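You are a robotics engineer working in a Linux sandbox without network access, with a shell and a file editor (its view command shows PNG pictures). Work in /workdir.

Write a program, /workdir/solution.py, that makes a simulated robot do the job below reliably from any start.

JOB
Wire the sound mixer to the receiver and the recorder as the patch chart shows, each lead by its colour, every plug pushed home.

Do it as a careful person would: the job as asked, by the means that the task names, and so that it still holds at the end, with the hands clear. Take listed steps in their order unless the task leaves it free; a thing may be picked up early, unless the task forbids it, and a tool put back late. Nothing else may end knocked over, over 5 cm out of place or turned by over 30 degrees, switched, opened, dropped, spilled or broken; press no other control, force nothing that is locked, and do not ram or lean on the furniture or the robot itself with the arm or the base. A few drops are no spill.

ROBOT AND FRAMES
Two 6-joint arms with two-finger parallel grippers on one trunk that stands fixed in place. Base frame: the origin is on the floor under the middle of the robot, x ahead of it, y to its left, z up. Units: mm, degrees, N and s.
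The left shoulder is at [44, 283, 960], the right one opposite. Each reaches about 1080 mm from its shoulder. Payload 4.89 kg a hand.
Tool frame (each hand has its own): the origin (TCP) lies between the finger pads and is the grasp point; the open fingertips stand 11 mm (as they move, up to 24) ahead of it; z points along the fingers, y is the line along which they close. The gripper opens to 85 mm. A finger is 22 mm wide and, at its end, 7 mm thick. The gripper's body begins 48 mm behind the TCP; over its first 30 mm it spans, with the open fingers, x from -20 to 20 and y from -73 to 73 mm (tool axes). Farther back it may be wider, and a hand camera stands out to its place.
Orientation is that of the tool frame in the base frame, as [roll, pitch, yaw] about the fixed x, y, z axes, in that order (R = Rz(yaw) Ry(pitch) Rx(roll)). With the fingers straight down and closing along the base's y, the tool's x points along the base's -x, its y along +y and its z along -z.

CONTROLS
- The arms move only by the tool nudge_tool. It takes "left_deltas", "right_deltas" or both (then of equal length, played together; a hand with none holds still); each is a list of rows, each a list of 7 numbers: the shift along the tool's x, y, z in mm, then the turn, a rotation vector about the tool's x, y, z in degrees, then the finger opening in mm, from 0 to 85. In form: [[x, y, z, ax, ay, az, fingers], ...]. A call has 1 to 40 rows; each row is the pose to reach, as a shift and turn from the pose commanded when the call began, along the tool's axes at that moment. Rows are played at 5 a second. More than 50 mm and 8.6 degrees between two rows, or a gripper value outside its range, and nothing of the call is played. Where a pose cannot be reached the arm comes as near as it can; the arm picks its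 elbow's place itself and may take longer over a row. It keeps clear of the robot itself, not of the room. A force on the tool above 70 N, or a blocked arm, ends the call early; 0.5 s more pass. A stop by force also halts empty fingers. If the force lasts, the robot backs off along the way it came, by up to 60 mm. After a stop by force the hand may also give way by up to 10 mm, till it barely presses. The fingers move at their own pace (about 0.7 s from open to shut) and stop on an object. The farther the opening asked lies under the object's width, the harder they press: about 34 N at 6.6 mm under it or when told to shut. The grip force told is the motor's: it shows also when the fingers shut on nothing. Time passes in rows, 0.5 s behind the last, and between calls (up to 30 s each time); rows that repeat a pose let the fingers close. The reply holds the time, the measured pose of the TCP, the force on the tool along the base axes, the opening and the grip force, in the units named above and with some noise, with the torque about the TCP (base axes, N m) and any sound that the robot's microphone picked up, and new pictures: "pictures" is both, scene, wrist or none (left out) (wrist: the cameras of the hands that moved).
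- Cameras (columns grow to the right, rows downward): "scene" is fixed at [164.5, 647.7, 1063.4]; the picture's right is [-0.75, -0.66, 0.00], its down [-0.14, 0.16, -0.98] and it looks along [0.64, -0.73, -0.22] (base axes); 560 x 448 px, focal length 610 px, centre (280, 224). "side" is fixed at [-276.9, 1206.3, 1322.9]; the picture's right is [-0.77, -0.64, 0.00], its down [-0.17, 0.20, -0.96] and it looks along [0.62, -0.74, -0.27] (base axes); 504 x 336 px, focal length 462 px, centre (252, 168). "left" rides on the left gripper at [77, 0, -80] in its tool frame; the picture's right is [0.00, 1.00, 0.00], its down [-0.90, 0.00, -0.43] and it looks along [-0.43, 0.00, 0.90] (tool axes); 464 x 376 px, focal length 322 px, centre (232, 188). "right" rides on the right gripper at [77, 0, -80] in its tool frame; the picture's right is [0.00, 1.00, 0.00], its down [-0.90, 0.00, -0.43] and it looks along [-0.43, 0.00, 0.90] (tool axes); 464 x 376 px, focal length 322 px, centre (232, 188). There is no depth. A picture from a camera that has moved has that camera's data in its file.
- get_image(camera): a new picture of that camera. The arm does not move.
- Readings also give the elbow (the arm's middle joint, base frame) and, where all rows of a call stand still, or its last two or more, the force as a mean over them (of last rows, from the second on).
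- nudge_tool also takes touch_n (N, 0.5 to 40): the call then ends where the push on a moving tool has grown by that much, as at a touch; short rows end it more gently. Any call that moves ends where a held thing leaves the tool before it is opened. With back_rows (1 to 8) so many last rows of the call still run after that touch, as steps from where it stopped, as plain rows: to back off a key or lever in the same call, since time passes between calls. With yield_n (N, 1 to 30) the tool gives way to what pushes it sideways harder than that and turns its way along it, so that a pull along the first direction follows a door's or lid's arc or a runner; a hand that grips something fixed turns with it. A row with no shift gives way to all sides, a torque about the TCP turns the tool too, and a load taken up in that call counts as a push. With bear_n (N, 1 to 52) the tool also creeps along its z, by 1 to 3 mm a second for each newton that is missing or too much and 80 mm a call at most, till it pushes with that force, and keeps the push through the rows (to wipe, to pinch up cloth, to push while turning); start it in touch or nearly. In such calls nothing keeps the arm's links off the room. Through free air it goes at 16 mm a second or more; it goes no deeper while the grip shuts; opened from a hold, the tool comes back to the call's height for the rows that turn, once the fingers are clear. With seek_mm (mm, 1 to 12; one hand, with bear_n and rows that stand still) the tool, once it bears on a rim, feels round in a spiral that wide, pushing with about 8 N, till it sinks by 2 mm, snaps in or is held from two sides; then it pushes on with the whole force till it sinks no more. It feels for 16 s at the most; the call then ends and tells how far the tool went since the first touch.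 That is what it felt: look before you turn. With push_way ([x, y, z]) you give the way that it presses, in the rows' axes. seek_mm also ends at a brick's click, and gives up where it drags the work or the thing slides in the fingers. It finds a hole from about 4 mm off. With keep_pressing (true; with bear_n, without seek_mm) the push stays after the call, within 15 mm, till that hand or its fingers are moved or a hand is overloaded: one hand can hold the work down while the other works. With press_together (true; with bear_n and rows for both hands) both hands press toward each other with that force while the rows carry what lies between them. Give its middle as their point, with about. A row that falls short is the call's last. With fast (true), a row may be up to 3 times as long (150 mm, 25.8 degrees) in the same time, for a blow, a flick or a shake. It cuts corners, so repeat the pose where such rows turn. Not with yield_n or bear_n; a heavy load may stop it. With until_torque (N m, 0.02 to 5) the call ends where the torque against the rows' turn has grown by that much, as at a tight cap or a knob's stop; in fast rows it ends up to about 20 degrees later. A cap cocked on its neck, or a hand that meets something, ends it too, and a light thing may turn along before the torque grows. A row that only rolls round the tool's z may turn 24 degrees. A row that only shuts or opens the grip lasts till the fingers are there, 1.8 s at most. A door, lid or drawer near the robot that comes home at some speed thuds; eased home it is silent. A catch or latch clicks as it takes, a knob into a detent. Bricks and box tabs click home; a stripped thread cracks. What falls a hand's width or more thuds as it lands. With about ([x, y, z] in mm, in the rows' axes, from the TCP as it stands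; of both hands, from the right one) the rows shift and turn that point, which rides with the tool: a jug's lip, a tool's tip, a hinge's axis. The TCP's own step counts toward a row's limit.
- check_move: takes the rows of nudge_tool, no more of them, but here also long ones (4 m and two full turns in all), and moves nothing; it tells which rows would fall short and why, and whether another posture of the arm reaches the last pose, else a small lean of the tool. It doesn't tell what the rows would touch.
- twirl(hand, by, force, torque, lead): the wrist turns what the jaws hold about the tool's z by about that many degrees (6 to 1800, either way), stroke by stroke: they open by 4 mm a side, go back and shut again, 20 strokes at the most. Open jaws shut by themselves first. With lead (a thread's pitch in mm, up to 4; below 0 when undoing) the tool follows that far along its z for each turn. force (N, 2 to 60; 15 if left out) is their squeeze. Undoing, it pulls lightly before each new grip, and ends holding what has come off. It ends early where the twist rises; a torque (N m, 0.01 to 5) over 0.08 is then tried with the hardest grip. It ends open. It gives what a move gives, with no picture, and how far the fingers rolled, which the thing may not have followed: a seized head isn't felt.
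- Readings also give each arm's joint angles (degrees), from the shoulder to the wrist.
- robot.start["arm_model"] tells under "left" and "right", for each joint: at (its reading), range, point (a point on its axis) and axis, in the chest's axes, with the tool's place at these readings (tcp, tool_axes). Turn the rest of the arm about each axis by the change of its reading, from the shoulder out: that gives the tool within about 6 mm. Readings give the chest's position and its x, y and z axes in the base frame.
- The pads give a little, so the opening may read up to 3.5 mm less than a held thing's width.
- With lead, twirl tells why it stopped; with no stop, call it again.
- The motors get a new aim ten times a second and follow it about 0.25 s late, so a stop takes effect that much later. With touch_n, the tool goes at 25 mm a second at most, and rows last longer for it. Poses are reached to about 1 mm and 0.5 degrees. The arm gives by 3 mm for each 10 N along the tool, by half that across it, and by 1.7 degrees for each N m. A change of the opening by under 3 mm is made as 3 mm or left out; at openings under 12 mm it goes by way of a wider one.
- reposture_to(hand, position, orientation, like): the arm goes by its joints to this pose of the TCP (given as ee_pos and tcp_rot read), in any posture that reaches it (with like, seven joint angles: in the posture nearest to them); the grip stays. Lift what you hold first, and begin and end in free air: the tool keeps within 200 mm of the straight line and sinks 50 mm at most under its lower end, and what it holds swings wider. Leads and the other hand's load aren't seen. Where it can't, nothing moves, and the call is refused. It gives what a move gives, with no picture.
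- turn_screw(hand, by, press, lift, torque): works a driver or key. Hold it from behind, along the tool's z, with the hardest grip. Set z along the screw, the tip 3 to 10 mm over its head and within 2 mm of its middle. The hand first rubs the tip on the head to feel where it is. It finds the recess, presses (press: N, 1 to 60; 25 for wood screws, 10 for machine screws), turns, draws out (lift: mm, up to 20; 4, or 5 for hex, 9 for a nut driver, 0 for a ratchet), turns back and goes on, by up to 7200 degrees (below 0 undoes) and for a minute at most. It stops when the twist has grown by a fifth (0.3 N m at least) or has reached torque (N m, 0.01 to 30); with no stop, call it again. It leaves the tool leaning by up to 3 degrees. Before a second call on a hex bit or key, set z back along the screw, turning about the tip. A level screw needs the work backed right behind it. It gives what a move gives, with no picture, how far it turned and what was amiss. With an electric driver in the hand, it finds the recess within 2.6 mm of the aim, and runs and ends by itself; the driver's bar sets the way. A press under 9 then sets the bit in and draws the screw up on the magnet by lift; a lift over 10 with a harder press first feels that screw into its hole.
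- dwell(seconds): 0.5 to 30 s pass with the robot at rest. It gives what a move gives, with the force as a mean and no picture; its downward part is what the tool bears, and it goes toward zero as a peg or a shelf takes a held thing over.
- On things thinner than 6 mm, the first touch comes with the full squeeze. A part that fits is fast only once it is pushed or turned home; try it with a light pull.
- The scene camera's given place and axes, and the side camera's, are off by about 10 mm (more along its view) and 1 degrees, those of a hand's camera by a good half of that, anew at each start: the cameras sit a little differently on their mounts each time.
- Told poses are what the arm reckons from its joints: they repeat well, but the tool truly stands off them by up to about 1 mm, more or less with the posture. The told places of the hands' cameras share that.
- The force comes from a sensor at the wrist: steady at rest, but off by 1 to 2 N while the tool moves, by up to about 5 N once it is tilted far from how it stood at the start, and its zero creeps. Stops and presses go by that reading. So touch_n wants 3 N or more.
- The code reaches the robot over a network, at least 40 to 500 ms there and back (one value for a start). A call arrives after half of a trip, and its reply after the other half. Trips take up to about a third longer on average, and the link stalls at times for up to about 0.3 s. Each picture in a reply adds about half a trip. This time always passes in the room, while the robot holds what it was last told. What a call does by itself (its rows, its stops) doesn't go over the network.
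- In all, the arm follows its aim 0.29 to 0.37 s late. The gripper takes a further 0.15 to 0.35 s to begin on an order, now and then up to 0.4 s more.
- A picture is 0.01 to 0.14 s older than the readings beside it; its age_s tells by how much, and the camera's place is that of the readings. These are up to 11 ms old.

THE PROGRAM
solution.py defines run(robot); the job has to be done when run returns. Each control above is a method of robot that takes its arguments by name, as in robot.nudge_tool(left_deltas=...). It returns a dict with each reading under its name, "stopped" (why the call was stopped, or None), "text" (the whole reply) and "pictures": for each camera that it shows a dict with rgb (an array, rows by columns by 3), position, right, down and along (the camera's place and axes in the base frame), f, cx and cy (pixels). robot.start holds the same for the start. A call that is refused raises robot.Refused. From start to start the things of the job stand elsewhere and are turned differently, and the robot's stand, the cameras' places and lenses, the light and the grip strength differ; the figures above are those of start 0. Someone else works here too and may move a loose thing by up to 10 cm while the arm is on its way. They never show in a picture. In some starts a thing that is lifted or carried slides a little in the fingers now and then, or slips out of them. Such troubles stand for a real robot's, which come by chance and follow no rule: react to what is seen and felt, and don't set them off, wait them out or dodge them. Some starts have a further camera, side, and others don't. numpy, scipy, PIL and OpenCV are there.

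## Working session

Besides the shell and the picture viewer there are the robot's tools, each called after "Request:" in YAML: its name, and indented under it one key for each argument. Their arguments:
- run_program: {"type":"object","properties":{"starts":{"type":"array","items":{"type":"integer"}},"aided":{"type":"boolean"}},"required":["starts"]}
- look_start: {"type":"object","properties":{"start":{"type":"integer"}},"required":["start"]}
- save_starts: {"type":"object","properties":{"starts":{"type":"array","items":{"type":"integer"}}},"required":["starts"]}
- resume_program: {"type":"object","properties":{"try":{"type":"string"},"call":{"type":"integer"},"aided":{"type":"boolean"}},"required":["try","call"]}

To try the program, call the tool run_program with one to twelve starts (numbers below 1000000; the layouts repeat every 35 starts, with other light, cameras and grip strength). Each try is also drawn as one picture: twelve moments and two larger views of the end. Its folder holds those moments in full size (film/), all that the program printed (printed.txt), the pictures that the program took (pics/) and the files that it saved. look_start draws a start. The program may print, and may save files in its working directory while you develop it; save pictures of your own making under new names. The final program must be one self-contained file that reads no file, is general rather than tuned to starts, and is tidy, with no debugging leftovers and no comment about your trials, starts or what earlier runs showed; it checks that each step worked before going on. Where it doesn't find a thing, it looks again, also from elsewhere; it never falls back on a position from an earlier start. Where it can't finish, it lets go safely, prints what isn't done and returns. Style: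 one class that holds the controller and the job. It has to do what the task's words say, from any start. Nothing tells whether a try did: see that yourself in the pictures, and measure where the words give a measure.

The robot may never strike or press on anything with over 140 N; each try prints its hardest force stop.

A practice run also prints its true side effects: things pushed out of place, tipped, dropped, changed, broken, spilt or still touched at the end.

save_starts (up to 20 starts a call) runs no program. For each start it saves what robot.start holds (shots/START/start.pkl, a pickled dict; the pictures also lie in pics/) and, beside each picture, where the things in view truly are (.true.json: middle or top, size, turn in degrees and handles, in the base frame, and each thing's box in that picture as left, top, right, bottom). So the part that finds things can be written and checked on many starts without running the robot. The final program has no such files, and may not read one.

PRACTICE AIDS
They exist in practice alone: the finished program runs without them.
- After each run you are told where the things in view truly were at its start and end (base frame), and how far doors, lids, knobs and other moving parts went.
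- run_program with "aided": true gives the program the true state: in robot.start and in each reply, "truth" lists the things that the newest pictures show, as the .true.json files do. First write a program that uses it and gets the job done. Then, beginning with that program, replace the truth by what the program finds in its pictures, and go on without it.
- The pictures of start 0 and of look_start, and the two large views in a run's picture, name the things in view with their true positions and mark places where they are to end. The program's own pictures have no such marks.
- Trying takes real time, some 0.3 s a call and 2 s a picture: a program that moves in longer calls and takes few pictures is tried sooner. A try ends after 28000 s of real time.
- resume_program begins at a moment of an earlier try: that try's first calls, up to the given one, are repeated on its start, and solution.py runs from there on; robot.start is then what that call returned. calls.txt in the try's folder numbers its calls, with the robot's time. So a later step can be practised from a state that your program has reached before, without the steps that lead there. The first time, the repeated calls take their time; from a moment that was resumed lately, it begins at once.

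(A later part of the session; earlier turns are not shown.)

```bash
cd /workdir && sed -n 1,450p dev/p4_ctl.py
```

```text
# ---------------------------------------------------------------------------- the robot

def hand_spheres(opening):
    """Spheres [x, y, z, radius] in the tool frame that stand for the fingers, the hand and its camera."""
    gap = opening / 2
    finger = [(8, gap + 3.5, 21, 3.5), (8, gap + 4.5, 11, 4.5), (7, gap + 6, 1, 6), (7, gap + 8, -12, 7),
              (7, gap + 25.5, -27, 7), (7, gap * 0.75 + 33.5, -37, 7), (7, gap * 0.5 + 41.5, -48, 7),
              (7, 58, -68, 8), (13, gap + 8, -27, 7), (13, 13, -55, 7)]
    spheres = [(sx * x, sy * y, z, r) for x, y, z, r in finger for sx in (-1, 1) for sy in (-1, 1)]
    spheres += [(0, 0, -100, 40), (0, 0, -160, 45), (0, 0, -242, 70), (-48, 0, -108, 26), (83, 0, -92, 24)]
    return np.array(spheres, float)


class Patcher:
    """Finds the boxes and the plugs with the hand cameras and puts in one plug after another."""

    GRIP_OPENING = 22.0
    LOOK_OPENING = 85.0
    TRAVEL_HEIGHT = 125.0
    HANGING_HEIGHT = 520.0
    # Where along a lying plug the fingers may come down, and how wide they then stand.
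    ENTRIES = ((0, 22), (0, 18), (-12, 18), (12, 18), (-24, 18), (-40, 12), (-54, 12), (30, 12))

    def __init__(self, robot):
        self.robot = robot
        self.state = dict(robot.start)
        self.opening = {hand: min(85.0, robot.start[hand + '_grip_width']) for hand in HANDS}
        self.arms = {hand: self.arm_geometry(robot.start['arm_model'][hand]) for hand in HANDS}
        self.parked = dict.fromkeys(HANDS, False)
        self.camera_at = {hand: (robot.start['pictures'][hand]['position'] - self.pose(hand)[:3])
                          @ tool_axes(self.pose(hand)[3:]) for hand in HANDS}
        self.mount = {hand: np.zeros(6) for hand in HANDS}
        self.table = dict.fromkeys(HANDS, USUAL_TABLE_Z)
        self.hands = list(HANDS)
        self.calibrated = set()
        self.bench_yaw = 0.0
        self.boxes = {}
        self.labels = {}
        self.colour_of = {socket: colour for colour, sockets in CHART.items() for socket in sockets}
        self.filled = set()
        self.snapped = set()
        self.loose = {}
        self.lanes = {}
        self.tries = dict.fromkeys(self.colour_of, 0)
        self.done = set()

    def note(self, *words):
        pass

    # ------------------------------------------------------------------------ reach and room

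    def arm_geometry(self, model):
        """The few lengths that decide what an arm reaches."""
        points = np.array(model['point']) + self.state['chest position']
        across, tool = np.array(model['axis'][1]), np.array(model['tool_axes'][2])
        tcp = np.array(model['tcp']) + self.state['chest position']
        wrist = tcp - tool * ((tcp - points[5]) @ tool)
        links = np.diff(points[[1, 3, 4]], axis=0)
        return SimpleNamespace(
            base=points[0], aside=(wrist - points[0]) @ across, tool=np.linalg.norm(tcp - wrist),
            wrist=np.linalg.norm(wrist - points[5]),
            length=np.linalg.norm(links - np.outer(links @ across, across), axis=1).sum())

    def posture(self, hand, pose):
        """At this pose: the bearing of the arm, the angle of its last joint, and the mm it could stretch farther."""
        arm, axes = self.arms[hand], tool_axes(pose[3:])
        out = pose[:3] - arm.tool * axes[:, 2] - arm.base
        radius = np.linalg.norm(out[:2])
        ahead = bearing(out) - np.degrees(np.arcsin(arm.aside / max(radius, 200)))
        across = heading(ahead + 90.0)
        wrist_axis = unit(np.cross(axes[:, 2], across))
        spare = arm.length - 10 - np.linalg.norm(out - arm.aside * across - arm.wrist * wrist_axis)
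        return ahead, bearing(-wrist_axis @ axes), spare if radius > 330 else -1.0

    def spare_reach(self, hand, pose):
        """By how many mm the arm could stretch farther at this pose; negative where it cannot take it."""
        _, twist, spare = self.posture(hand, pose)
        return spare if abs(twist) < 165 else -1.0

    def in_box_frame(self, name, points):
        """Points as [depth behind the box's front, left of its middle, height over the table]."""
        place = self.boxes[name]
        frame = np.stack([heading(place[2]), heading(place[2] + 90.0), UP], -1)
        return (points - [*place[:2], self.table_z()]) @ frame

    def box_distance(self, points):
        """How far points are from the nearest box or knob."""
        distance = np.full(points.shape[:-1], np.inf)
        for name in self.boxes:
            local = self.in_box_frame(name, points)
            outside = np.abs(local - [BOX_DEPTH / 2, 0, 0]) - [BOX_DEPTH / 2, BOX_WIDTH[name] / 2, BOX_HEIGHT]
            distance = np.minimum(distance, np.linalg.norm(np.maximum(outside, 0), axis=-1))
            for left in SOCKETS[name].values():
                outside = np.stack([np.hypot(local[..., 0] - KNOB_DEPTH, local[..., 1] - left) - KNOB_RADIUS,
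                                    local[..., 2] - KNOB_HEIGHT], -1)
                distance = np.minimum(distance, np.linalg.norm(np.maximum(outside, 0), axis=-1))
        return distance

    def clearance(self, pose, opening, but=None):
        """The hand's least distance from the boxes, the plugs in them (but one), the chart and the table."""
        spheres = hand_spheres(opening)
        centres = pose[:3] + spheres[:, :3] @ tool_axes(pose[3:]).T
        distance = self.box_distance(centres)
        for name, label in self.filled - {but}:
            local = self.in_box_frame(name, centres) - [0, SOCKETS[name][label], SOCKET_HEIGHT]
            local[:, 0] -= np.clip(local[:, 0], -40, 0)
            distance = np.minimum(distance, np.linalg.norm(local, axis=1) - BARREL_RADIUS)
        if 'mixer' in self.boxes:
            distance = np.minimum(distance, BOX_DEPTH + 15 - self.in_box_frame('mixer', centres)[:, 0])
        distance[-5:] = np.minimum(distance[-5:], centres[-5:, 2] - self.table_z() - 15)
        return float(np.min(distance - spheres[:, 3]))

    def table_z(self, hand=None):
        """The table's height as this hand's arm reckons it."""
        if hand in self.calibrated:
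            return self.table[hand]
        return float(np.mean([self.table[hand] for hand in self.calibrated or HANDS]))

    def bench_point(self, ahead, left, height=0.0):
        """A point measured from the middle of the mixer's front, on the table."""
        return (np.array([*self.boxes['mixer'][:2], self.table_z() + height])
                + ahead * heading(self.bench_yaw) + left * heading(self.bench_yaw + 90.0))

    def on_bench(self, points):
        """Points as [ahead, left] of the middle of the mixer's front."""
        return (points[..., :3] - self.bench_point(0, 0)) @ heading(self.bench_yaw + np.array([0.0, 90.0])).T

    def mouth(self, socket, hand=None):
        """A socket's place: [x, y, z, yaw]."""
        name, label = socket
        place = self.boxes[name]
        point = np.array([*place[:2], self.table_z(hand) + SOCKET_HEIGHT]) + SOCKETS[name][label] * heading(place[2] + 90.0)
        return np.r_[point, place[2]]

    # ------------------------------------------------------------------------ moving

    def pose(self, hand):
        turn = Rotation.from_euler('xyz', self.state[hand + '_tcp_rot'], degrees=True)
        yaw, roll, pitch = turn.as_euler('ZXY', degrees=True)
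        return np.r_[self.state[hand + '_ee_pos'], yaw, roll, wrap(180.0 - pitch)]

    def play(self, hand, rows, **options):
        reply = self.robot.nudge_tool(**{hand + '_deltas': [[float(v) for v in row] for row in rows]}, **options)
        self.state.update(reply)
        return reply

    def move(self, hand, goal, step=40.0, **options):
        """Goes straight to a pose. True unless a touch or a force stopped the hand on its way."""
        self.parked[hand] = False
        while True:
            start = self.pose(hand)
            turn = sum(self.posture(hand, goal)[:2]) - sum(self.posture(hand, start)[:2])
            change = goal - start
            change[3] = turn + wrap(change[3] - turn)
            count = int(np.ceil(max(np.linalg.norm(change[:3]) / step, np.abs(change[3:]).sum() / 8.0, 1)))
            axes = tool_axes(start[3:])
            played = min(count, 40 if np.abs(change[3:]).sum() < 160 else 18)
            poses = start + np.outer(np.arange(1, played + 1) / count, change)
            rows = [[*((pose[:3] - start[:3]) @ axes),
                     *Rotation.from_matrix(axes.T @ tool_axes(pose[3:])).as_rotvec(degrees=True),
                     self.opening[hand]] for pose in poses]
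            if self.play(hand, rows, **options)['stopped']:
                return False
            if played == count:
                return True
            if np.abs(self.pose(hand)[:3] - poses[-1, :3]).max() > 20:
                return False

    def shift(self, hand, by, **options):
        return self.move(hand, self.pose(hand) + np.r_[by, 0, 0, 0], **options)

    def carry(self, hand, goal):
        """Takes a held plug to a pose. False if it was lost, or its cord is caught on something."""
        for _ in range(3):
            if self.move(hand, goal, touch_n=4.5):
                return True
            if not self.holding(hand):
                break
        return False

    def set_fingers(self, hand, opening):
        """Opens or shuts the fingers and tells how wide they stand."""
        self.opening[hand] = opening
        return self.play(hand, [[0, 0, 0, 0, 0, 0, opening]] * 3)[hand + '_grip_width']

    def travel(self, hand, goal, opening):
        """Goes to a pose by a way above the boxes, with the other hand put aside. True if it got there."""
        for other in set(HANDS) - {hand}:
            self.park(other)
        return self.fly(hand, goal, opening)

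    def fly(self, hand, goal, opening):
        level = self.table_z() + self.TRAVEL_HEIGHT
        start = self.pose(hand)
        if start[2] < level - 10:
            self.shift(hand, (level - start[2]) * UP)
        self.opening[hand] = opening
        if goal[2] < level - 10:
            self.move(hand, np.r_[goal[:2], level, goal[3:]])
            self.move(hand, goal, touch_n=8)
        else:
            self.move(hand, goal)
        return np.abs(wrap(self.pose(hand) - goal)).max() < 5

    def park(self, hand):
        if not self.parked[hand]:
            base = self.arms[hand].base
            outward = 20.0 * np.sign(base[1])
            goal = np.r_[base[:2] + 450 * heading(outward)[:2], self.table_z() + 310, outward, 0, 0]
            self.fly(hand, goal, self.LOOK_OPENING)
            self.parked[hand] = True

    # ------------------------------------------------------------------------ looking

    def picture(self, hand):
        """A picture of the hand's camera, placed by the tool's reading so that sight and motion agree."""
        picture = self.play(hand, [[0, 0, 0, 0, 0, 0, self.opening[hand]]], pictures='wrist')['pictures'][hand]
        pose = self.pose(hand)
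        return {**picture, 'position': pose[:3] + tool_axes(pose[3:]) @ self.camera_at[hand]}

    def view(self, hand):
        return make_view(self.picture(hand), self.mount[hand])

    def viewpoint(self, target, distance, angles, hands, aim=20.0):
        """A hand and a pose, as near to these angles as reach allows, with the target aim degrees off the fingers."""
        ray = np.array([-np.sin(np.radians(aim)), 0.0, np.cos(np.radians(aim))])
        best, least = None, np.inf
        for change in VIEW_CHANGES:
            effort = np.abs(change) @ [0.4, 1.0, 0.8]
            if effort >= least:
                break
            turned = np.add(angles, change)
            pose = np.r_[target - tool_axes(turned) @ (self.camera_at['left'] + distance * ray), turned]
            for hand in hands:
                spare = self.spare_reach(hand, pose)
                cost = effort + 10 * (1 - ramp(spare, 0, 250)) + 8 * (hand not in self.calibrated) + 3 * self.parked[hand]
                if (spare > 0 and cost < least and pose[2] > self.table_z() + 80 and turned[2] < 55
                        and self.clearance(pose, self.LOOK_OPENING) > 12):
                    best, least = (hand, pose), cost
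        return best

    def look(self, target, distance, angles, hands=HANDS, aim=20.0):
        """The hand that looked at the target and its view; None for both where no hand can."""
        while choice := self.viewpoint(target, distance, angles, [hand for hand in hands if hand in self.hands], aim):
            hand, pose = choice
            if self.calibrate(hand):
                self.travel(hand, pose, self.LOOK_OPENING)
                return hand, self.view(hand)
        return None, None

    def find_boxes(self):
        """Finds the three boxes by their rows of sockets, beginning from where the leads lie."""
        stretches = [lead_stretch(make_view(picture), USUAL_TABLE_Z + 3)
                     for picture in self.robot.start['pictures'].values()]
        guesses = [(middle + 110 * heading(yaw), yaw) for middle, yaw, length in
                   sorted(stretches, key=lambda stretch: -stretch[2]) if length > 150][:2]
        guesses += [(820 * heading(yaw), yaw) for yaw in (0.0, 35.0, -35.0)]
        for point, yaw in guesses:
            if self.search_box('mixer', point, yaw, (-70, 70, -210, 210)):
                break
        else:
            raise LookupError('the mixer was not found')
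        self.bench_yaw = self.boxes['mixer'][2]
        for name, side in (('receiver', 1), ('recorder', -1)):
            point = self.bench_point(0, side * (BOX_WIDTH['mixer'] / 2 + BOX_WIDTH[name] / 2 + 30))
            if not self.search_box(name, point, self.bench_yaw, side * np.array([0, 60, -60, 180, -490])):
                raise LookupError(f'the {name} was not found')
        self.bench_yaw = float(np.median([place[2] for place in self.boxes.values()]))
        self.hands = [hand for hand in HANDS if any(
            self.socket_roll(hand, socket, 20) is not None for socket in self.colour_of)]

    def search_box(self, name, point, yaw, offsets):
        """Looks along the row of boxes until this one's sockets show, and learns its lettering."""
        for distance in (330, 260):
            for offset in offsets:
                z = self.table_z() + SOCKET_HEIGHT
                target = np.r_[point[:2], z] + offset * heading(yaw + 90.0)
                choice = self.viewpoint(target, distance, (yaw, 0, 35), self.hands)
                if choice is None:
                    continue
                self.travel(*choice, self.LOOK_OPENING)
                view = self.view(choice[0])
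                match = match_row(find_nuts(view, yaw, z), name, yaw)
                if match:
                    self.boxes[name] = match[0]
                    self.labels[name] = sample(view, ink(view), label_band(name, match[0][None], z)[0])
                    return True
        return False

    def calibrate(self, hand):
        """Finds how the hand's camera sits on its mount, and the table's height, from views of the sockets.

        True if that is known now. A hand for which it fails is not used any more.
        """
        for _ in range(2):
            if hand in self.calibrated:
                break
            sightings = []
            side = np.sign(self.arms[hand].base[1])
            targets = [self.bench_point(0, side * left, SOCKET_HEIGHT) for left in (170, 0, -170)]
            target = min(targets, key=lambda point: np.linalg.norm(point - self.arms[hand].base))
            for distance, yaw, roll, tilt in ((340, 0, 0, 30), (250, 30, 0, 30), (220, 0, 20, 35), (220, 0, 0, 10),
                                              (220, 0, -20, 35), (250, -30, 0, 30), (280, 0, 0, 45)):
                choice = self.viewpoint(target, distance, (self.bench_yaw + yaw, roll, tilt), [hand])
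                if choice and self.travel(*choice, self.LOOK_OPENING):
                    sightings += self.sight_sockets(self.picture(hand), hand)
            self.fit_mount(hand, sightings)
        if hand not in self.calibrated:
            self.hands.remove(hand)
        return hand in self.calibrated

    def sight_sockets(self, picture, hand):
        """(picture, box, socket's index, pixel) for each known socket whose nut shows."""
        view, z = make_view(picture, self.mount[hand]), self.table_z() + SOCKET_HEIGHT
        nuts = find_nuts(view, self.bench_yaw, z)
        sightings = []
        for name, place in self.boxes.items():
            for index, point in enumerate(socket_points(name, place, z)):
                near = [nut for nut in nuts if np.linalg.norm(nut.point - point) < 18 and nut.quality > 0.76]
                if near:
                    sightings.append((picture, name, index, max(near, key=lambda nut: nut.quality).pixel))
        return sightings

    def fit_mount(self, hand, sightings):
        names = sorted({name for _, name, _, _ in sightings})
        if len(sightings) < 12:
            return

        def errors(values):
            places = dict(zip(names, values[7:].reshape(-1, 3)))
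            views = {id(picture): picture for picture, _, _, _ in sightings}
            views = {key: make_view(picture, values[:6]) for key, picture in views.items()}
            seen = [project(views[id(picture)], socket_points(name, places[name], values[6])[index]) - pixel
                    for picture, name, index, pixel in sightings]
            return np.r_[np.ravel(seen) / 0.4, (values - guess) / doubt]

        guess = np.r_[np.zeros(6), self.table_z() + SOCKET_HEIGHT, np.ravel([self.boxes[name] for name in names])]
        doubt = np.r_[4, 4, 8, 0.7, 0.7, 0.7, 20, [30, 30, 3] * len(names)]
        fit = least_squares(errors, least_squares(errors, guess, loss='soft_l1').x, loss='cauchy', f_scale=2)
        misses = 0.4 * np.hypot(*fit.fun[:2 * len(sightings)].reshape(-1, 2).T)
        self.note('calibration', hand, len(sightings), fit.x, np.percentile(misses, [50, 80, 100]))
        self.boxes.update(zip(names, fit.x[7:].reshape(-1, 3)))
        if np.percentile(misses, 80) < 1.5:
            self.mount[hand], self.table[hand] = fit.x[:6], fit.x[6] - SOCKET_HEIGHT
            self.calibrated.add(hand)

    def learn_labels(self):
        """Takes each box's lettering afresh with a calibrated camera, to follow the box by later."""
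        for name in self.boxes:
            for distance, roll in ((260, 0), (300, 10), (300, -10), (350, 0)):
                middle = np.r_[self.boxes[name][:2], self.table_z() + SOCKET_HEIGHT]
                hand, view = self.look(middle, distance, (self.boxes[name][2], roll, 40), aim=15)
                if view is None:
                    continue
                z = self.table_z(hand) + SOCKET_HEIGHT
                match = match_row(find_nuts(view, self.bench_yaw, z), name, self.bench_yaw)
                if match:
                    def errors(place):
                        points = socket_points(name, place, z)
                        return np.ravel([project(view, points[index]) - nut.pixel for index, nut in match[1].items()])

                    self.boxes[name] = least_squares(errors, match[0]).x
                    self.labels[name] = sample(view, ink(view), label_band(name, self.boxes[name][None], z)[0])
                    self.note('label', name, self.boxes[name])
                    break
            else:
                raise LookupError(f'the {name} could not be seen well')

    def follow_box(self, name, hand, view):
        """Takes the box's present place from its lettering. True if it was found."""
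        empty = [left for label, left in SOCKETS[name].items() if (name, label) not in self.filled]
        for reach in (16, 120):
            place, quality = locate_box(view, name, self.labels[name], empty, self.boxes[name],
                                        self.table_z(hand) + SOCKET_HEIGHT, reach)
            self.note('box', name, place, round(quality, 2))
            if quality > 0.5:
                self.boxes[name] = place
                return True
        return False

    def spot_plugs(self, hand, view):
        """The loose plugs in a view, on the table or on a box, and the view's maps."""
        table = self.table_z(hand)

        def unplugged(points):
            free = np.ones(len(points), bool)
            for socket in self.filled:
                mouth = self.mouth(socket)
                for out in (12, 30):
                    pixel = project(view, mouth[:3] - out * heading(mouth[3]))
                    free &= np.linalg.norm(points - on_level(view, pixel, points[:1, 2].sum()), axis=1) > 13
            return free

        def on_table(points):
            up_the_ray = points + (view.eye - points) * (BOX_HEIGHT - 15) / (view.eye[2] - table)
            local = self.on_bench(points)
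            return (unplugged(points) & (self.box_distance(points) > 0) & (self.box_distance(up_the_ray) > 0)
                    & (local[:, 0] < BOX_DEPTH) & (local[:, 0] > -330) & (np.abs(local[:, 1]) < 700))

        def on_box(points):
            return self.box_distance(points - 15 * UP) <= 0

        colours = [colour for colour, ends in CHART.items() if not self.filled >= set(ends)]
        plugs, layers = find_plugs(view, table + BARREL_RADIUS, colours, on_table)
        raised, _ = find_plugs(view, table + BOX_HEIGHT + BARREL_RADIUS + 1, [c for c in colours if c in HUES], on_box)
        plugs += [plug for plug in raised if plug.quality > 0.55]
        self.note('spotted', [(plug.colour, plug.place.round(1).tolist(), round(plug.quality, 2)) for plug in plugs])
        return [plug for plug in plugs if plug.quality > 0.45], layers

    def survey(self, wanted):
        """Looks over the table, from ever more places, until the plugs for these sockets have been seen."""
        lefts = [self.on_bench(self.loose.pop(socket))[1] for socket in wanted if socket in self.loose]
        seen, found = [], {}
        for ahead, offsets, distance, yaw, tilt in (
                (-105, (*lefts, 0, 290, -290, 520, -520), 330, 0, 0), (40, (250, 0, -250), 330, 0, 0),
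                (-80, (150, -150, 430, -430), 260, 35, 0), (-150, (300, 0, -300), 330, 0, 30)):
            for left in sorted(offsets, key=lambda left: abs(left - np.mean(lefts or 0))):
                angles = (self.bench_yaw + yaw * np.sign(left), 0, tilt - 10)
                hand, view = self.look(self.bench_point(ahead, left), distance, angles, aim=17)
                if view is not None:
                    seen = sorted(seen + self.spot_plugs(hand, view)[0], key=lambda plug: -plug.quality)
                    found = self.assign(seen)
                if all(socket in found and found[socket].quality > 0.6 for socket in wanted):
                    break
            if all(socket in found for socket in wanted):
                break
        self.loose.update({socket: plug.place for socket, plug in found.items()})

    def assign(self, plugs):
        """{socket: plug} for plugs in order of quality: a lead's plug that lies or points outward is its outer one."""
        found = {}
        for colour, (inner, outer) in CHART.items():
            def outward(plug):
                return self.side_of(inner) * self.on_bench(plug.place[:3] + 150 * heading(plug.place[3]))[1]

            free = [socket for socket in (inner, outer) if socket not in self.filled]
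            ends = []
            for plug in plugs:
                if plug.colour == colour and all(np.linalg.norm(plug.place[:2] - end.place[:2]) > 45 for end in ends):
                    ends.append(plug)
            if len(ends) >= len(free):
                found.update(zip(free, sorted(ends[:len(free)], key=outward)))
            elif ends:
                found[outer if outward(ends[0]) > 150 else inner] = ends[0]
        return found

    # ------------------------------------------------------------------------ picking up
```

```bash
cd /workdir && sed -n 451,875p dev/p4_ctl.py; cat dev/devwrap.py dev/x1.py dev/lg.py dev/pv.py
```

```text
    def grip_pose(self, place, roll, tilt, height=0.3, along=-1.0):
        """The pose at which the shut fingers hold a plug, their lowest corner so high over what it lies on."""
        axes = tool_axes((place[3], roll, tilt))
        corner = 11 * abs(axes[2, 0]) + (BARREL_RADIUS + 7.5) * abs(axes[2, 1])
        bite = (BARREL_RADIUS - height - corner) / -axes[2, 2]
        point = place[:3] + along * heading(place[3])
        return np.r_[point + (bite - FINGERTIP) * axes[:, 2], place[3], roll, tilt], bite

    def socket_roll(self, hand, socket, tilt):
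        """The least roll with which this hand, so tilted, reaches a socket; None if there is none."""
        mouth = self.mouth(socket)
        for roll in (0, 8, -8, 16, -16, 24, -24, 30, -30):
            axes = tool_axes((mouth[3], roll, tilt))
            pose = np.r_[mouth[:3] - 16 * heading(mouth[3]) - 20 * axes[:, 2], mouth[3], roll, tilt]
            farther = pose + np.r_[18 * heading(mouth[3]) + 15 * UP, 0, 0, 0]
            if self.spare_reach(hand, farther) > 0 and self.clearance(pose, 16, socket) > 0:
                return roll
        return None

    def plan_grip(self, place, socket):
        """The best hand, roll and tilt to take a lying plug with, and whether that grip can put it in."""
        best = None
        for hand in self.hands:
            for tilt in (0, 10, 20, 30, 40):
                socket_roll = self.socket_roll(hand, socket, tilt)
                for roll in (0, 5, -5, 10, -10, 14, -14, 17, -17, 20, -20):
                    pose, bite = self.grip_pose(place, roll, tilt)
                    depth = bite + 11 * np.tan(np.radians(tilt))
                    spare = min(self.spare_reach(hand, pose), self.spare_reach(hand, pose + np.r_[40 * UP, 0, 0, 0]))
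                    if spare < 0 or depth < 1.4:
                        continue
                    room = self.clearance(pose, self.GRIP_OPENING)
                    if room < 1:
                        continue
                    cost = (100 * (socket_roll is None) + 0.3 * abs(socket_roll or 0) + 0.5 * tilt + abs(roll)
                            + 0.02 * tilt * abs(roll) + 12 * (1 - ramp(room, 1, 6)) + 6 * (1 - ramp(spare, 0, 150))
                            + 8 * (self.arms[hand].base[1] * self.side_of(socket) < 0))
                    if best is None or cost < best.cost:
                        best = SimpleNamespace(hand=hand, roll=roll, tilt=tilt, cost=cost, direct=socket_roll is not None)
        return best

    def close_up(self, end, socket):
        """Looks straight down on one end of a lead: its place, what lies round it, and the grip that takes it to a socket.

        None if that plug cannot be found or gripped.
        """
        for _ in range(4):
            if end not in self.loose:
                self.survey([end])
            if end not in self.loose:
                break
            place = self.loose[end]
            grip = self.plan_grip(place, socket)
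            hand, view = self.look(place[:3], 175, (place[3], 0, -12), [grip.hand] if grip else HANDS, aim=14)
            if view is None:
                break
            plugs, layers = self.spot_plugs(hand, view)
            plug = next((plug for plug in plugs if plug.colour == self.colour_of[end]
                         and np.linalg.norm(plug.place[:2] - place[:2]) < 120), None)
            if plug is None:
                self.survey([end])
                if end not in self.loose:
                    break
                continue
            self.loose[end] = plug.place
            grip = self.plan_grip(plug.place, socket)
            if np.abs(wrap(plug.place - place)).max() < 30 and (grip is None or grip.hand == hand):
                return grip and self.size_up(plug.place, grip, surroundings(view, layers, plug, plugs), end)
        return None

    def size_up(self, place, grip, around, end):
        """A close look's outcome: the best ways in for the fingers, and whether other leads block even those."""
        pose, _ = self.grip_pose(place, grip.roll, grip.tilt)
        costs = {(entry, opening): clutter(around, entry, opening / 2 + 8) + 10 * (opening < self.GRIP_OPENING)
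                 + 20 * (entry != 0) + 15 * (entry > 0) + 0.3 * abs(entry) for entry, opening in self.ENTRIES
                 if self.clearance(pose + np.r_[entry * heading(place[3]), 0, 0, 0], opening) > 0.5}
        covered = clutter(around, 0, BARREL_RADIUS) > 25
        self.note('pick', end, place, grip, [round(clutter(around, 0, BARREL_RADIUS)), round(min(costs.values()))])
        return SimpleNamespace(place=place, grip=grip, entries=sorted(costs, key=costs.get)[:3],
                               blocked=min(costs.values()) > (90 if covered else 250))

    def pick(self, sight):
        """Takes the plug of a close look off the table. It gives the hold, or None."""
        if sight is None:
            return None
        grip, way = sight.grip, heading(sight.place[3])
        hand = grip.hand
        pose, _ = self.grip_pose(sight.place, grip.roll, grip.tilt)
        for entry, opening in sight.entries:
            rise = self.land(hand, pose + np.r_[entry * way, 0, 0, 0], opening)
            self.note('landed', entry, opening, rise)
            if rise < 5.5:
                break
        else:
            self.release(hand)
            return None
        if opening < 18 and self.clearance(self.pose(hand), 32) > 1 and grip.roll == 0:
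            self.set_fingers(hand, 32.0)
        if entry:
            self.set_fingers(hand, self.GRIP_OPENING)
        self.move(hand, pose + np.r_[max(rise + 0.5 - 4.0 * abs(np.sin(np.radians(grip.roll))), -1) * UP, 0, 0, 0], step=10)
        hold = self.close_on(hand, sight.place)
        if hold is None:
            self.release(hand)
            return None
        hold.direct = grip.direct
        self.carry(hand, self.pose(hand) + np.r_[-55 * tool_axes(pose[3:])[:, 2] - 16 * way + 10 * UP, 0, 0, 0])
        return hold

    def land(self, hand, pose, opening):
        """Lowers the fingers to a pose until they touch, and tells how far above it they stopped."""
        back = np.r_[-tool_axes(pose[3:])[:, 2], 0, 0, 0]
        if np.abs(wrap(self.pose(hand) - pose)).max() < 60:
            self.shift(hand, 25 * back[:3])
            self.opening[hand] = opening
            self.move(hand, pose + 35 * back)
        elif not self.travel(hand, pose + 75 * back, opening):
            return np.inf
        if self.move(hand, pose + 9 * back, touch_n=5):
            self.move(hand, pose - 3 * back, step=1.5, touch_n=3.5)
        return self.pose(hand)[2] - pose[2]

    def close_on(self, hand, place):
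        """Shuts the fingers on a plug at this place. It gives the hold if the plug sits well in them."""
        self.set_fingers(hand, 0.0)
        view, pose = self.view(hand), self.pose(hand)
        middle = (place[:3] - pose[:3]) @ tool_axes(pose[3:]) * [1, 0, 1]
        hold = SimpleNamespace(hand=hand, middle=middle, roll=pose[4], tilt=pose[5], taken_at=place)
        slide = boot_slide(view, *self.held_axis(hold), 9)
        self.note('closed', slide, hold)
        if slide is None or not self.holding(hand):
            return None
        hold.middle = middle + slide * heading(pose[3]) @ tool_axes(pose[3:])
        return hold

    def held_axis(self, hold):
        """The held plug's middle and the way it points."""
        pose = self.pose(hold.hand)
        axes = tool_axes(pose[3:])
        return pose[:3] + axes @ hold.middle, axes @ tool_axes((0, 0, hold.tilt))[0]

    def holding(self, hand):
        return 12.0 < self.state[hand + '_grip_width'] < 15.5

    def check_hold(self, hold, view):
        """True if the plug still sits in the fingers as it did when they shut."""
        slide = boot_slide(view, *self.held_axis(hold), 6)
        self.note('hold', slide)
        return self.holding(hold.hand) and slide is not None and abs(slide) < 1.5

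    def reach_toward(self, grip, place, target):
        """The place nearest to the target, on the way to it, at which this grip can lay a plug down."""
        for share in np.arange(1.0, 0.0, -0.05):
            spot = place + share * np.r_[target[:3] - place[:3], wrap(target[3] - place[3])]
            pose, _ = self.grip_pose(np.r_[spot[:2], target[2], spot[3]], grip.roll, grip.tilt)
            if (min(self.spare_reach(grip.hand, pose + np.r_[lift * UP, 0, 0, 0]) for lift in (0, 60)) > 15
                    and self.clearance(pose, self.GRIP_OPENING) > 1):
                return np.r_[spot[:2], target[2], spot[3]]
        return place

    def lay_down(self, hold, place):
        """Lays what the hand holds down at this place and lets go. False if the plug was lost on the way."""
        hand = hold.hand
        if self.state[hand + '_grip_width'] > 2:
            pose = self.holding_pose(hold, place[:3], place[3], hold.roll)
            fingers = tool_axes(pose[3:])[:, 2]
            if not self.carry(hand, pose - np.r_[60 * fingers, 0, 0, 0]):
                pose[:2] = self.pose(hand)[:2]
            if self.state[hand + '_grip_width'] > 2 and self.move(hand, pose - np.r_[15 * fingers, 0, 0, 0], touch_n=8):
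                self.move(hand, pose + np.r_[1 * UP, 0, 0, 0], step=3, touch_n=6)
        kept = self.holding(hand)
        self.release(hand)
        return kept

    def release(self, hand):
        """Opens the fingers and draws them back."""
        self.set_fingers(hand, self.GRIP_OPENING)
        pose = self.pose(hand)
        self.shift(hand, -35 * tool_axes(pose[3:])[:, 2] - 3 * heading(pose[3]))

    # ------------------------------------------------------------------------ plugging in

    def holding_pose(self, hold, point, yaw, roll, extra_tilt=0.0):
        """The pose that brings the held plug's middle to a point, level and pointing at this yaw."""
        angles = (yaw, roll, hold.tilt + extra_tilt)
        return np.r_[point - tool_axes(angles) @ hold.middle, angles]

    def insert(self, hold, socket):
        """Carries the held plug to its socket and pushes it in. False if it is still in the hand, or lost."""
        hand, name = hold.hand, socket[0]
        mouth = self.mouth(socket, hand)
        roll = self.socket_roll(hand, socket, hold.tilt) or 0
        stand_off = mouth[:3] - 85 * heading(mouth[3]) + 85 * UP
        if not self.carry(hand, self.holding_pose(hold, stand_off, mouth[3], roll / 2, max(0.0, 40 - hold.tilt))):
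            return False
        view = self.view(hand)
        if not (self.check_hold(hold, view) and self.follow_box(name, hand, view)):
            return False
        mouth = self.mouth(socket, hand)
        way = heading(mouth[3])

        def at(depth, lift=0.0, aside=0.0):
            tip = mouth[:3] + depth * way + lift * UP + aside * heading(mouth[3] + 90.0)
            return self.holding_pose(hold, tip - PIN_END * way, mouth[3], roll)

        self.move(hand, at(-25, 25))
        self.move(hand, at(-14), touch_n=8)
        for lift, aside in ((0, 0), (2.2, 0), (-2.2, 0), (0, 2.2), (0, -2.2), (4.4, 0), (-4.4, 0)):
            self.move(hand, at(-7, lift, aside))
            free_force = self.state[hand + '_wrist_force'] @ way
            if not self.check_hold(hold, self.view(hand)):
                break
            self.move(hand, at(13, lift, aside), step=2, touch_n=15)
            self.note('entered', (self.pose(hand) - at(0))[:3] @ way)
            if (self.pose(hand) - at(0))[:3] @ way < 5:
                continue
            if not self.push_home(hand, socket):
                self.shift(hand, -6 * way, step=1.5)
                self.note('pull', self.state[hand + '_wrist_force'] @ way - free_force)
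                if self.state[hand + '_wrist_force'] @ way - free_force < 1.5:
                    break
            self.filled.add(socket)
            self.loose.pop(socket, None)
            self.release(hand)
            return True
        self.move(hand, at(-30), step=10)
        self.move(hand, at(-40, 40))
        return False

    def push_home(self, hand, socket):
        """Pushes the held plug straight on into its socket, harder where it sticks. True if it snapped home."""
        way = heading(self.mouth(socket)[3])
        for force in (27, 40):
            start = self.pose(hand)
            self.shift(hand, 50 * way, step=2, touch_n=force)
            self.note('pushed', 'snap' in self.state['text'], (self.pose(hand) - start)[:3] @ way)
            if 'snap' in self.state['text']:
                self.snapped.add(socket)
                return True
        return False

    def inspect(self, name):
        """{socket: how far its plug stands out} for a box's filled sockets: infinite if empty, None if hidden."""
        gaps = dict.fromkeys(socket for socket in self.filled if socket[0] == name)
        for distance, roll, tilt in ((250, 0, 28), (230, 15, 22), (230, -15, 22), (280, 0, 40)):
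            unseen = [socket for socket, gap in gaps.items() if gap is None]
            if not unseen:
                break
            middle = np.mean([self.mouth(socket)[:3] for socket in unseen], axis=0)
            hand, view = self.look(middle, distance, (self.boxes[name][2], roll, tilt), aim=18)
            if view is None or not self.follow_box(name, hand, view):
                continue
            nuts = find_nuts(view, self.boxes[name][2], self.table_z(hand) + SOCKET_HEIGHT)
            for socket in unseen:
                mouth = self.mouth(socket, hand)
                slide = boot_slide(view, mouth[:3] - (BARREL_END + 12) * heading(mouth[3]), heading(mouth[3]), 18)
                if slide is not None:
                    gaps[socket] = 12 - slide
                elif any(nut.quality > 0.76 and np.linalg.norm(nut.point - mouth[:3]) < 4 for nut in nuts):
                    gaps[socket] = np.inf
        self.note('gaps', gaps)
        return gaps

    def reseat(self, socket, gap):
        """Grips a plug that stands out of its socket by this much and pushes it home."""
        choices = [(hand, roll, tilt) for tilt in (0, 10, 20, 30, 40) for hand in self.calibrated
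                   for roll in [self.socket_roll(hand, socket, tilt)] if roll is not None]
        hand, roll, tilt = min(choices, key=lambda choice: abs(choice[1]) + choice[2])
        mouth = self.mouth(socket, hand)
        place = mouth - np.r_[(BARREL_END + gap) * heading(mouth[3]), 0]
        angles = (mouth[3], roll, tilt)
        fingers = tool_axes(angles)[:, 2]
        pose = np.r_[place[:3] - 2 * heading(mouth[3]) - 18 * fingers, angles]
        if self.travel(hand, pose - np.r_[45 * fingers, 0, 0, 0], self.GRIP_OPENING):
            if self.move(hand, pose, step=5, touch_n=10) and self.close_on(hand, place):
                self.push_home(hand, socket)
            self.release(hand)

    # ------------------------------------------------------------------------ the job

    def left_of(self, socket):
        return self.on_bench(self.mouth(socket))[1]

    def side_of(self, socket):
        """1 if this socket's lead runs to the left of the mixer, -1 if to the right."""
        return np.sign(self.left_of(CHART[self.colour_of[socket]][1]))

    def resting_place(self, socket, left):
        """A place in its lead's lane for this socket's plug, pointing away from the lead's other end."""
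        points_left = self.side_of(socket) * (-1 if socket[0] == 'mixer' else 1)
        point = self.bench_point(self.lanes[self.colour_of[socket]], left, BARREL_RADIUS)
        return np.r_[point, self.bench_yaw + 90.0 * points_left]

    def share_lanes(self):
        """Gives each lead a strip of the table in front of the boxes, in the order in which they lie."""
        def ahead(colour):
            return np.mean([self.on_bench(self.loose[end])[0] for end in CHART[colour] if end in self.loose] or -110)

        self.lanes = dict(zip(sorted(CHART, key=ahead), np.linspace(-170, -45, len(CHART))))

    def has_room(self, outer):
        """True if a hand reaches far enough to this lead's side to lay the lead out there."""
        pose, _ = self.grip_pose(self.resting_place(outer, self.side_of(outer) * (CORD_LENGTH + 20)), 0, 0)
        return any(self.spare_reach(hand, pose) > 15 for hand in self.hands)

    def draw(self, inner, outer):
        """Pulls a lead by its outer plug along its lane, until the inner plug lies before the mixer's sockets."""
        target = self.resting_place(outer, self.left_of(inner) / 2 + self.side_of(outer) * (CORD_LENGTH + 70))
        for _ in range(3):
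            sight = self.close_up(outer, outer)
            if sight is None or sight.blocked:
                return
            hold = self.pick(sight)
            if hold:
                self.loose[outer] = spot = self.reach_toward(hold, sight.place, target)
                if self.lay_down(hold, spot):
                    break
        if inner in self.loose and outer in self.loose:
            lead = self.loose[inner][:3] - self.loose[outer][:3]
            self.loose[inner][:3] = self.loose[outer][:3] + (CORD_LENGTH - 2 * BOOT_END) * unit(lead)

    def lift_out(self, inner, outer):
        """Lifts a lead clear of the others by a free plug and trails it in from its own side. It gives the hold."""
        hold = self.pick(self.close_up(outer, inner)) or self.pick(self.close_up(inner, inner))
        if hold is None:
            return None
        hand, side = hold.hand, self.side_of(outer)
        lane = np.clip(self.lanes[self.colour_of[inner]], -150, -80)

        def hanging(left, height=self.HANGING_HEIGHT):
            return self.holding_pose(hold, self.bench_point(lane + 50, left, height), self.bench_yaw, 0, 40 - hold.tilt)

        lefts = [left for left in side * np.arange(-100.0, CORD_LENGTH + 140, 20) + self.left_of(inner) / 2
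                 if self.spare_reach(hand, hanging(left)) > 20]
        middle = np.mean([self.on_bench(self.loose[end])[1] for end in (inner, outer) if end in self.loose])
        self.note('lift', inner, middle, lefts[-1:])
        if lefts and self.carry(hand, hanging(min(lefts, key=lambda left: abs(left - middle)))):
            if self.move(hand, hanging(lefts[-1]), step=20) and self.move(hand, hanging(self.left_of(inner) + side * 90, 170), step=20):
                self.loose[outer] = self.resting_place(outer, lefts[-1] - side * 90)
        hold.taken_at = self.resting_place(inner, self.left_of(inner))
        return hold

    def connect(self, socket):
        """Takes the plug for this socket and puts it in, or at least where it can be taken better."""
        inner, outer = CHART[self.colour_of[socket]]
        sight = self.close_up(socket, socket)
        self.tries[socket] += 1
        if socket == inner and not self.filled & {inner, outer} and self.has_room(outer) and (
                sight is None or sight.blocked or self.tries[socket] % 3 == 0
                or self.side_of(inner) * (self.left_of(inner) - self.on_bench(sight.place)[1]) > 170):
            hold = self.lift_out(inner, outer)
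        elif sight is None or sight.blocked and self.tries[socket] < 3:
            self.tries[socket] += 2
            return
        else:
            hold = self.pick(sight)
        if hold and not (hold.direct and self.insert(hold, socket)):
            place = hold.taken_at
            if not hold.direct:
                place = self.reach_toward(hold, place, self.resting_place(socket, self.left_of(socket)))
            self.lay_down(hold, place)
            self.loose[socket] = place

    def wire(self, sockets):
        """Fills those of these sockets that are empty, in their order, but putting off the troublesome ones."""
        while missing := [socket for socket in sockets if socket not in self.filled and self.tries[socket] < 9]:
            self.connect(min(missing, key=lambda socket: self.tries[socket] // 3))

    def verify(self):
        """Looks at every plug put in and pushes home those that stand out. It gives the sockets found right."""
        right = set()
        for name in self.boxes:
            for socket, gap in self.inspect(name).items():
                if gap is None:
                    gap = 0.0 if socket in self.snapped else 4.0
                if gap < 2.2:
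                    right.add(socket)
                    continue
                self.snapped.discard(socket)
                if np.isfinite(gap):
                    self.reseat(socket, gap)
                else:
                    self.filled.remove(socket)
        return right

    def patch(self):
        """Wires the leads in an order in which no cord comes to lie on a plug that still waits."""
        def inner_first(leads):
            return sorted((inner for inner, _ in leads), key=lambda s: (self.side_of(s), -self.side_of(s) * self.left_of(s)))

        def outer_first(leads):
            return sorted((outer for _, outer in leads), key=lambda s: (-self.side_of(s), abs(self.left_of(s))))

        self.survey(list(self.colour_of))
        self.share_lanes()
        self.wire([socket for socket, place in self.loose.items() if place[2] > self.table_z() + BOX_HEIGHT])
        cramped = [ends for ends in CHART.values() if not self.has_room(ends[1])]
        self.wire(outer_first(cramped))
        self.wire(inner_first(cramped))
        for inner, outer in sorted(CHART.values(), key=lambda ends: (self.side_of(ends[0]), self.side_of(ends[0]) * self.left_of(ends[0]))):
            if not self.filled & {inner, outer}:
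                self.draw(inner, outer)
        for _ in range(3):
            self.wire(inner_first(CHART.values()))
            self.wire(outer_first(CHART.values()))
            self.done = self.verify()
            if len(self.done) == len(self.colour_of):
                break

    def run(self):
        try:
            self.find_boxes()
            self.learn_labels()
            self.patch()
        except (LookupError, self.robot.Refused) as trouble:
            print(f'Stopped: {trouble}.')
        for hand in HANDS:
            self.park(hand)
        for (name, label), colour in self.colour_of.items():
            if (name, label) not in self.done:
                print(f'Not done: the {colour} plug is not known to be home in {label} of the {name}.')


def run(robot):
    Patcher(robot).run()


import pickle as _pk, traceback as _tb, time as _time
np.set_printoptions(precision=1, suppress=True, linewidth=250, floatmode='maxprec')
class Dev(Patcher):
    def __init__(self, robot):
        self.f = open('log.txt', 'w'); self.pics = []; self.calls = 0; self.t0 = _time.time()
        super().__init__(robot)
    def note(self, *w):
        print('#', *w, file=self.f, flush=True)
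    def play(self, hand, rows, **o):
        r = super().play(hand, rows, **o); self.calls += 1
        import inspect
        who = '<'.join(f.function for f in inspect.stack(0)[1:5] if f.function not in ('move', 'play', 'picture', 'shift', 'fly', 'run'))
        extra = [l[:110] for l in r['text'].split('\n') if not l.startswith(('left_', 'right_', 'time', 'chest', 'left joints', 'right joints', 'stopped in', 'stops so far', 'picture')) and l.strip()]
        st = r['stopped'] and ('TOUCH' if 'as much as was asked' in r['stopped'] else 'STOP ' + r['stopped'][:150])
        tag = ''
        if o.get('pictures'):
            p = dict(r['pictures'][hand]); p['position'] = self.pose(hand)[:3] + tool_axes(self.pose(hand)[3:]) @ self.camera_at[hand]; p['png'] = cv2.imencode('.png', p.pop('rgb'))[1]
            self.pics.append(dict(call=self.calls, who=who, hand=hand, pic=p, pose=self.pose(hand), width=r[hand + '_grip_width'], truth=r.get('truth'),
                                  mount=self.mount[hand].copy(), boxes={k: v.copy() for k, v in self.boxes.items()}, filled=set(self.filled), table=self.table_z(hand), hold=getattr(self, 'dev_hold', None)))
            tag = f'PIC{len(self.pics) - 1}'
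        print(self.calls, r['time'], hand[0], who, self.pose(hand), 'F', np.array(r[hand + '_wrist_force']), 'w', r[hand + '_grip_width'], st or '', tag, extra or '', file=self.f, flush=True)
        return r
    def held_axis(self, hold):
        self.pics[-1]['hold'] = dict(vars(hold))
        return super().held_axis(hold)
def run(robot):
    d = Dev(robot)
    try:
        d.run()
    except Exception:
        _tb.print_exc(file=d.f); print(_tb.format_exc()[-400:])
    finally:
        d.note('END filled', len(d.filled), 'tries', {k: v for k, v in d.tries.items() if v > 1}, 'real', round(_time.time() - d.t0))
        _pk.dump(dict(pics=d.pics, labels=d.labels, mount=d.mount), open('pics.pkl', 'wb'))
def run(robot):
    import pickle
    st=robot.start
    print(list(st.keys()))
    P=Patcher.__new__(Patcher); P.robot=robot; P.state=dict(st); P.opening={'left':0.0,'right':85.0}; P.parked={}
    s0=pickle.load(open('/workdir/shots/22/start.pkl','rb'))
    P.arms={h:P.arm_geometry(s0['arm_model'][h]) for h in HANDS}
    P.move('right',np.array([620,-20,1080,0,-15,15.]))
    a=P.pose('left'); b=np.array([742.2,454.3,824.7,90,0,0])
    ims=[]
    for k in range(12):
        if k: P.move('left',a+(b-a)*min(k,10)/10,touch_n=4.5)
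        ims.append(robot.get_image(camera='right')['pictures']['right']['rgb'])
    cv2.imwrite('watch.png',np.vstack([np.hstack(ims[i:i+4]) for i in(0,4,8)])[...,::-1])
"""lg.py run [from_call to_call]: compact notes, or the full lines for a range of calls"""
import sys,re
L=open(f'/workdir/runs/{sys.argv[1]}/log.txt').read().split('\n')
def short(l):
    l=re.sub(r'np.float64\(([^)]*)\)',r'\1',l); l=re.sub(r'(\.\d)\d{3,}',r'\1',l); l=re.sub(r'namespace|array|hand=|[\'"]','',l); l=re.sub(r' +',' ',l).replace('[ ','[')
    l=re.sub(r'\. ',' ',l).replace('.]',']').replace('#','')
    return l
if len(sys.argv)>2:
    a,b=int(sys.argv[2]),int(sys.argv[3]); c=0
    for l in L:
        if l[:1].isdigit(): c=int(l.split()[0])
        if a<=c<=b: print(short(l)[:330])
else:
    c=0; pic=''; out=''
    for l in L:
        if l[:1].isdigit():
            c=int(l.split()[0]); m=re.search(r'PIC(\d+)',l)
            if m: pic=m.group(1)
            if 'STOP' in l: out+=f' <STOP@{c}>'
            if 'thud' in l: out+=f' <thud@{c}>'
            continue
        s=short(l).strip(); w=s.split(' ')[0]
        if w in('aim','label','') or not l.startswith('#'): continue
        if w=='spotted':
            out+=f' | see{pic}:'+','.join(f'{m[0][0]}{round(float(m[1]))}/{round(float(m[2]))}/{round(float(m[4]))}({m[5]})' for m in re.findall(r'\((\w+), \[(\S+), (\S+), (\S+), (\S+)\], (\S+)\)',s) if float(m[5])>0.42)
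        elif w=='pick':
            m=re.search(r'pick \((.*?)\) \[(.*?)\] \((\w)\w+, roll=(\S+), tilt=(\S+), cost=(\S+),',s)
            out+=f'\n@{c} p{pic} {m[1].split(", ")[1]} [{m[2]}] {m[3]} r{m[4]} t{m[5]} c{m[6]} {s[s.rindex("["):]}' if m else '\n'+s
        elif w=='closed': out+=f' closed{pic} '+s.split()[1]
        elif w=='hold': out+=' h'+s.split()[1]
        elif w=='box': out+=f' box{pic}'+s[s.index('['):]
        elif w in('gaps','calibration','END'): out+=f'\n@{c} p{pic} '+re.sub(r'\(\w+, ([\w ]+)\)',r'\1',s)
        elif w=='END': out+='\n'+s
        elif w=='seek': out+=' seek '+' '.join(s.split()[1:3])
        else: out+=' '+s[:200].replace('True','T').replace('False','F')
    print(out)
"""pv.py run idx,idx,... [cols scale crop] -> dev/o.png"""
import sys, pickle, cv2, numpy as np
sys.path.insert(0,'/workdir/dev')
from sheet import sheet
def load(run):
    d=pickle.load(open(f'/workdir/runs/{run}/pics.pkl','rb'))
    for p in d['pics']:
        p['pic']['rgb']=cv2.imdecode(p['pic']['png'],1)
    return d
if __name__=='__main__':
    d=load(sys.argv[1]); idx=[]
    for t in sys.argv[2].split(','):
        if '-' in t: a,b=t.split('-'); idx+=list(range(int(a),int(b)+1))
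        else: idx.append(int(t))
    idx=[i for i in idx if i<len(d['pics'])]
    cols=int(sys.argv[3]) if len(sys.argv)>3 else 3; sc=float(sys.argv[4]) if len(sys.argv)>4 else 1
    crop=[int(v) for v in sys.argv[5].split(',')] if len(sys.argv)>5 else [0,0,464,376]
    sheet([np.ascontiguousarray(d['pics'][i]['pic']['rgb'][crop[1]:crop[3],crop[0]:crop[2],::-1]) for i in idx],'/workdir/dev/o.png',cols,sc,[f"{i} {d['pics'][i]['hand'][0]} {d['pics'][i]['who'][:30]}" for i in idx])
```

```bash
cd /workdir && cat dev/lay.py; ls shots | tr '\n' ' '; python dev/lg.py 010_start22 | cut -c1-400 | head -12; python dev/pv.py 010_start22 18-29 4 1
```

```text
import json,glob,numpy as np
def layout(n):
    things={}
    for f in glob.glob(f'/workdir/shots/{n}/pics/*.true.json'):
        for t in json.load(open(f))['things']:
            things[(t['name'],tuple(t['centre']))]=t
    return list(things.values())
if __name__=='__main__':
  for n in range(35):
    T=layout(n)
    ds=[]
    for t in T:
        if 'lead' in t['name']:
            c=np.array(t['corners']); d=c[2,:2]-c[0,:2]; ds.append((np.degrees(np.arctan2(d[1],d[0]))%180)-90)
    yaw=round(np.median(ds)/5)*5
    a=np.array([np.cos(np.radians(yaw)),np.sin(np.radians(yaw))]); l=np.array([-a[1],a[0]])
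    o=np.mean([t['centre'][:2] for t in T if 'plug' in t['name']],0)
    s=f'{n:2d} yaw{yaw:4d} o{o.round().astype(int)} '
    rows=[]
    for col in('red','yellow','green','white','blue'):
        P=sorted([(round((np.array(t['centre'][:2])-o)@l),round((np.array(t['centre'][:2])-o)@a)) for t in T if t['name']==col+' jack plug'])
        rows.append((-np.mean([p[1] for p in P]),col[0].upper() if col in('white','blue') else col[0],P))
    print(s,' '.join(c+':'+'|'.join(f'{u},{v}' for u,v in P) for _,c,P in sorted(rows)))
0 1 10 11 12 13 14 15 16 17 18 19 2 20 21 22 23 24 25 26 27 28 29 3 30 31 32 33 34 4 5 6 7 8 9 
@23 p9 calibration right 35 [5.3 -1.6 -5.3 0 0.6 0.1 780.7 851.7 -39.1 -0.9 859.3 -280.3 0 ] [0.1 0.2 0.7] | see13:b795/161/90(0.84),y687/-88/-105(0.83),r772/-209/-82(0.81),w749/48/87(0.73),g810/-198/-91(0.71)
@46 p20 calibration left 42 [-0.7 -4.5 -0.7 -0.1 0.1 -0.3 780 851.3 -39.4 -1 854.6 203.7 1.4] [0.2 0.3 0.6] | see21:y806/342/74(0.86),b794/157/89(0.83),r759/236/89(0.77),g819/248/90(0.77) | see22:b787/-286/-90(0.81),r772/-207/-82(0.78),g810/-195/-91(0.75),w771/-398/-84(0.75) | see23:w771/-398/-84(0.75)
@54 p23 LEFT [770.7 -398.4 747.4 -84.5] r r0 t0 c0.0 [0, 0] landed 0 22 -1.1 closed24 0.2 | see25:b786/-287/-92(0.83)
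@72 p25 RIGHT [786.5 -287.1 747.4 -92 ] r r0 t0 c0.0 [0, 5] landed 0 22 -0.9 closed26 -0.4 | see27:y806/342/75(0.89)
@91 p27 GUEST [806.3 341.8 746.7 75 ] l r0 t0 c0.0 [0, 0] landed 0 22 -0.3 closed28 -0.4 | see29:r752/236/70(0.88)
@109 p29 HOST [751.6 235.7 746.7 70 ] l r0 t0 c0.0 [0, 13] landed 0 22 -0.2 closed30 0.0 <thud@120> | see31:g819/248/89(0.85)
@127 p31 BOOM [818.8 248.1 746.7 89 ] l r-17 t0 c17.7 [0, 2] landed 0 22 0.1 closed32 0.0 | see33:b787/-114/90(0.83),w739/-90/86(0.76),r752/45/-54(0.72),g800/40/-88(0.64)
@145 p33 OUT R [786.7 -114.4 747.4 90 ] r r0 t0 c1.0 [0, 1] landed 0 22 -1.1 closed34 0.4 h0.2 box35[851.5 -39.3 -0.9] 0.85 h-0.3 entered 12.2 pushed T 29.7 | see37:r751/46/-55(0.78),w739/-91/84(0.69),g799/38/-92(0.69)
@168 p37 OUT L [738.6 -90.8 747.4 84.5] r r0 t0 c0.0 [0, 0] landed 0 22 -1.0 closed38 0.6 h0.0 box39[856.6 -42.2 1.3] 0.94 h-0.5 entered 11.9 pushed T 20.8 | see41:g800/36/-88(0.9),r752/44/-54(0.9)
@192 p41 IN 1 [800.1 36.2 746.7 -88 ] l r5 t0 c6.9 [0, 1] landed 0 22 -0.4 closed42 0.4 h-1.0 box43[857 -42.2 1.4] 0.76 h-1.0 entered 12.1 pushed T 25.2 | see45: | see46:r753/43/-54(0.78) | see47:r754/43/-54(0.85)
@221 p47 IN 2 [753.5 43.3 746.7 -54.5] l r0 t0 c1.0 [0, 6] landed 0 22 -0.1 closed48 -0.5 h0.0 box49[860.1 -40.2 0 ] 0.93 h0.0 entered 11.9 pushed T 19.6 | see51: | see52: | see53: | see54:g785/406/68(0.85),r721/363/80(0.82) | see55:b768/-500/-74(0.86),w707/-454/-84(0.7) | see56:r720/360/79(0.84),g785/404/68(0.77) | see57:b768/-500/-76(0.74),w707/-451/-84(0.72) | see58: | see59: | see60: | see61: 
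```

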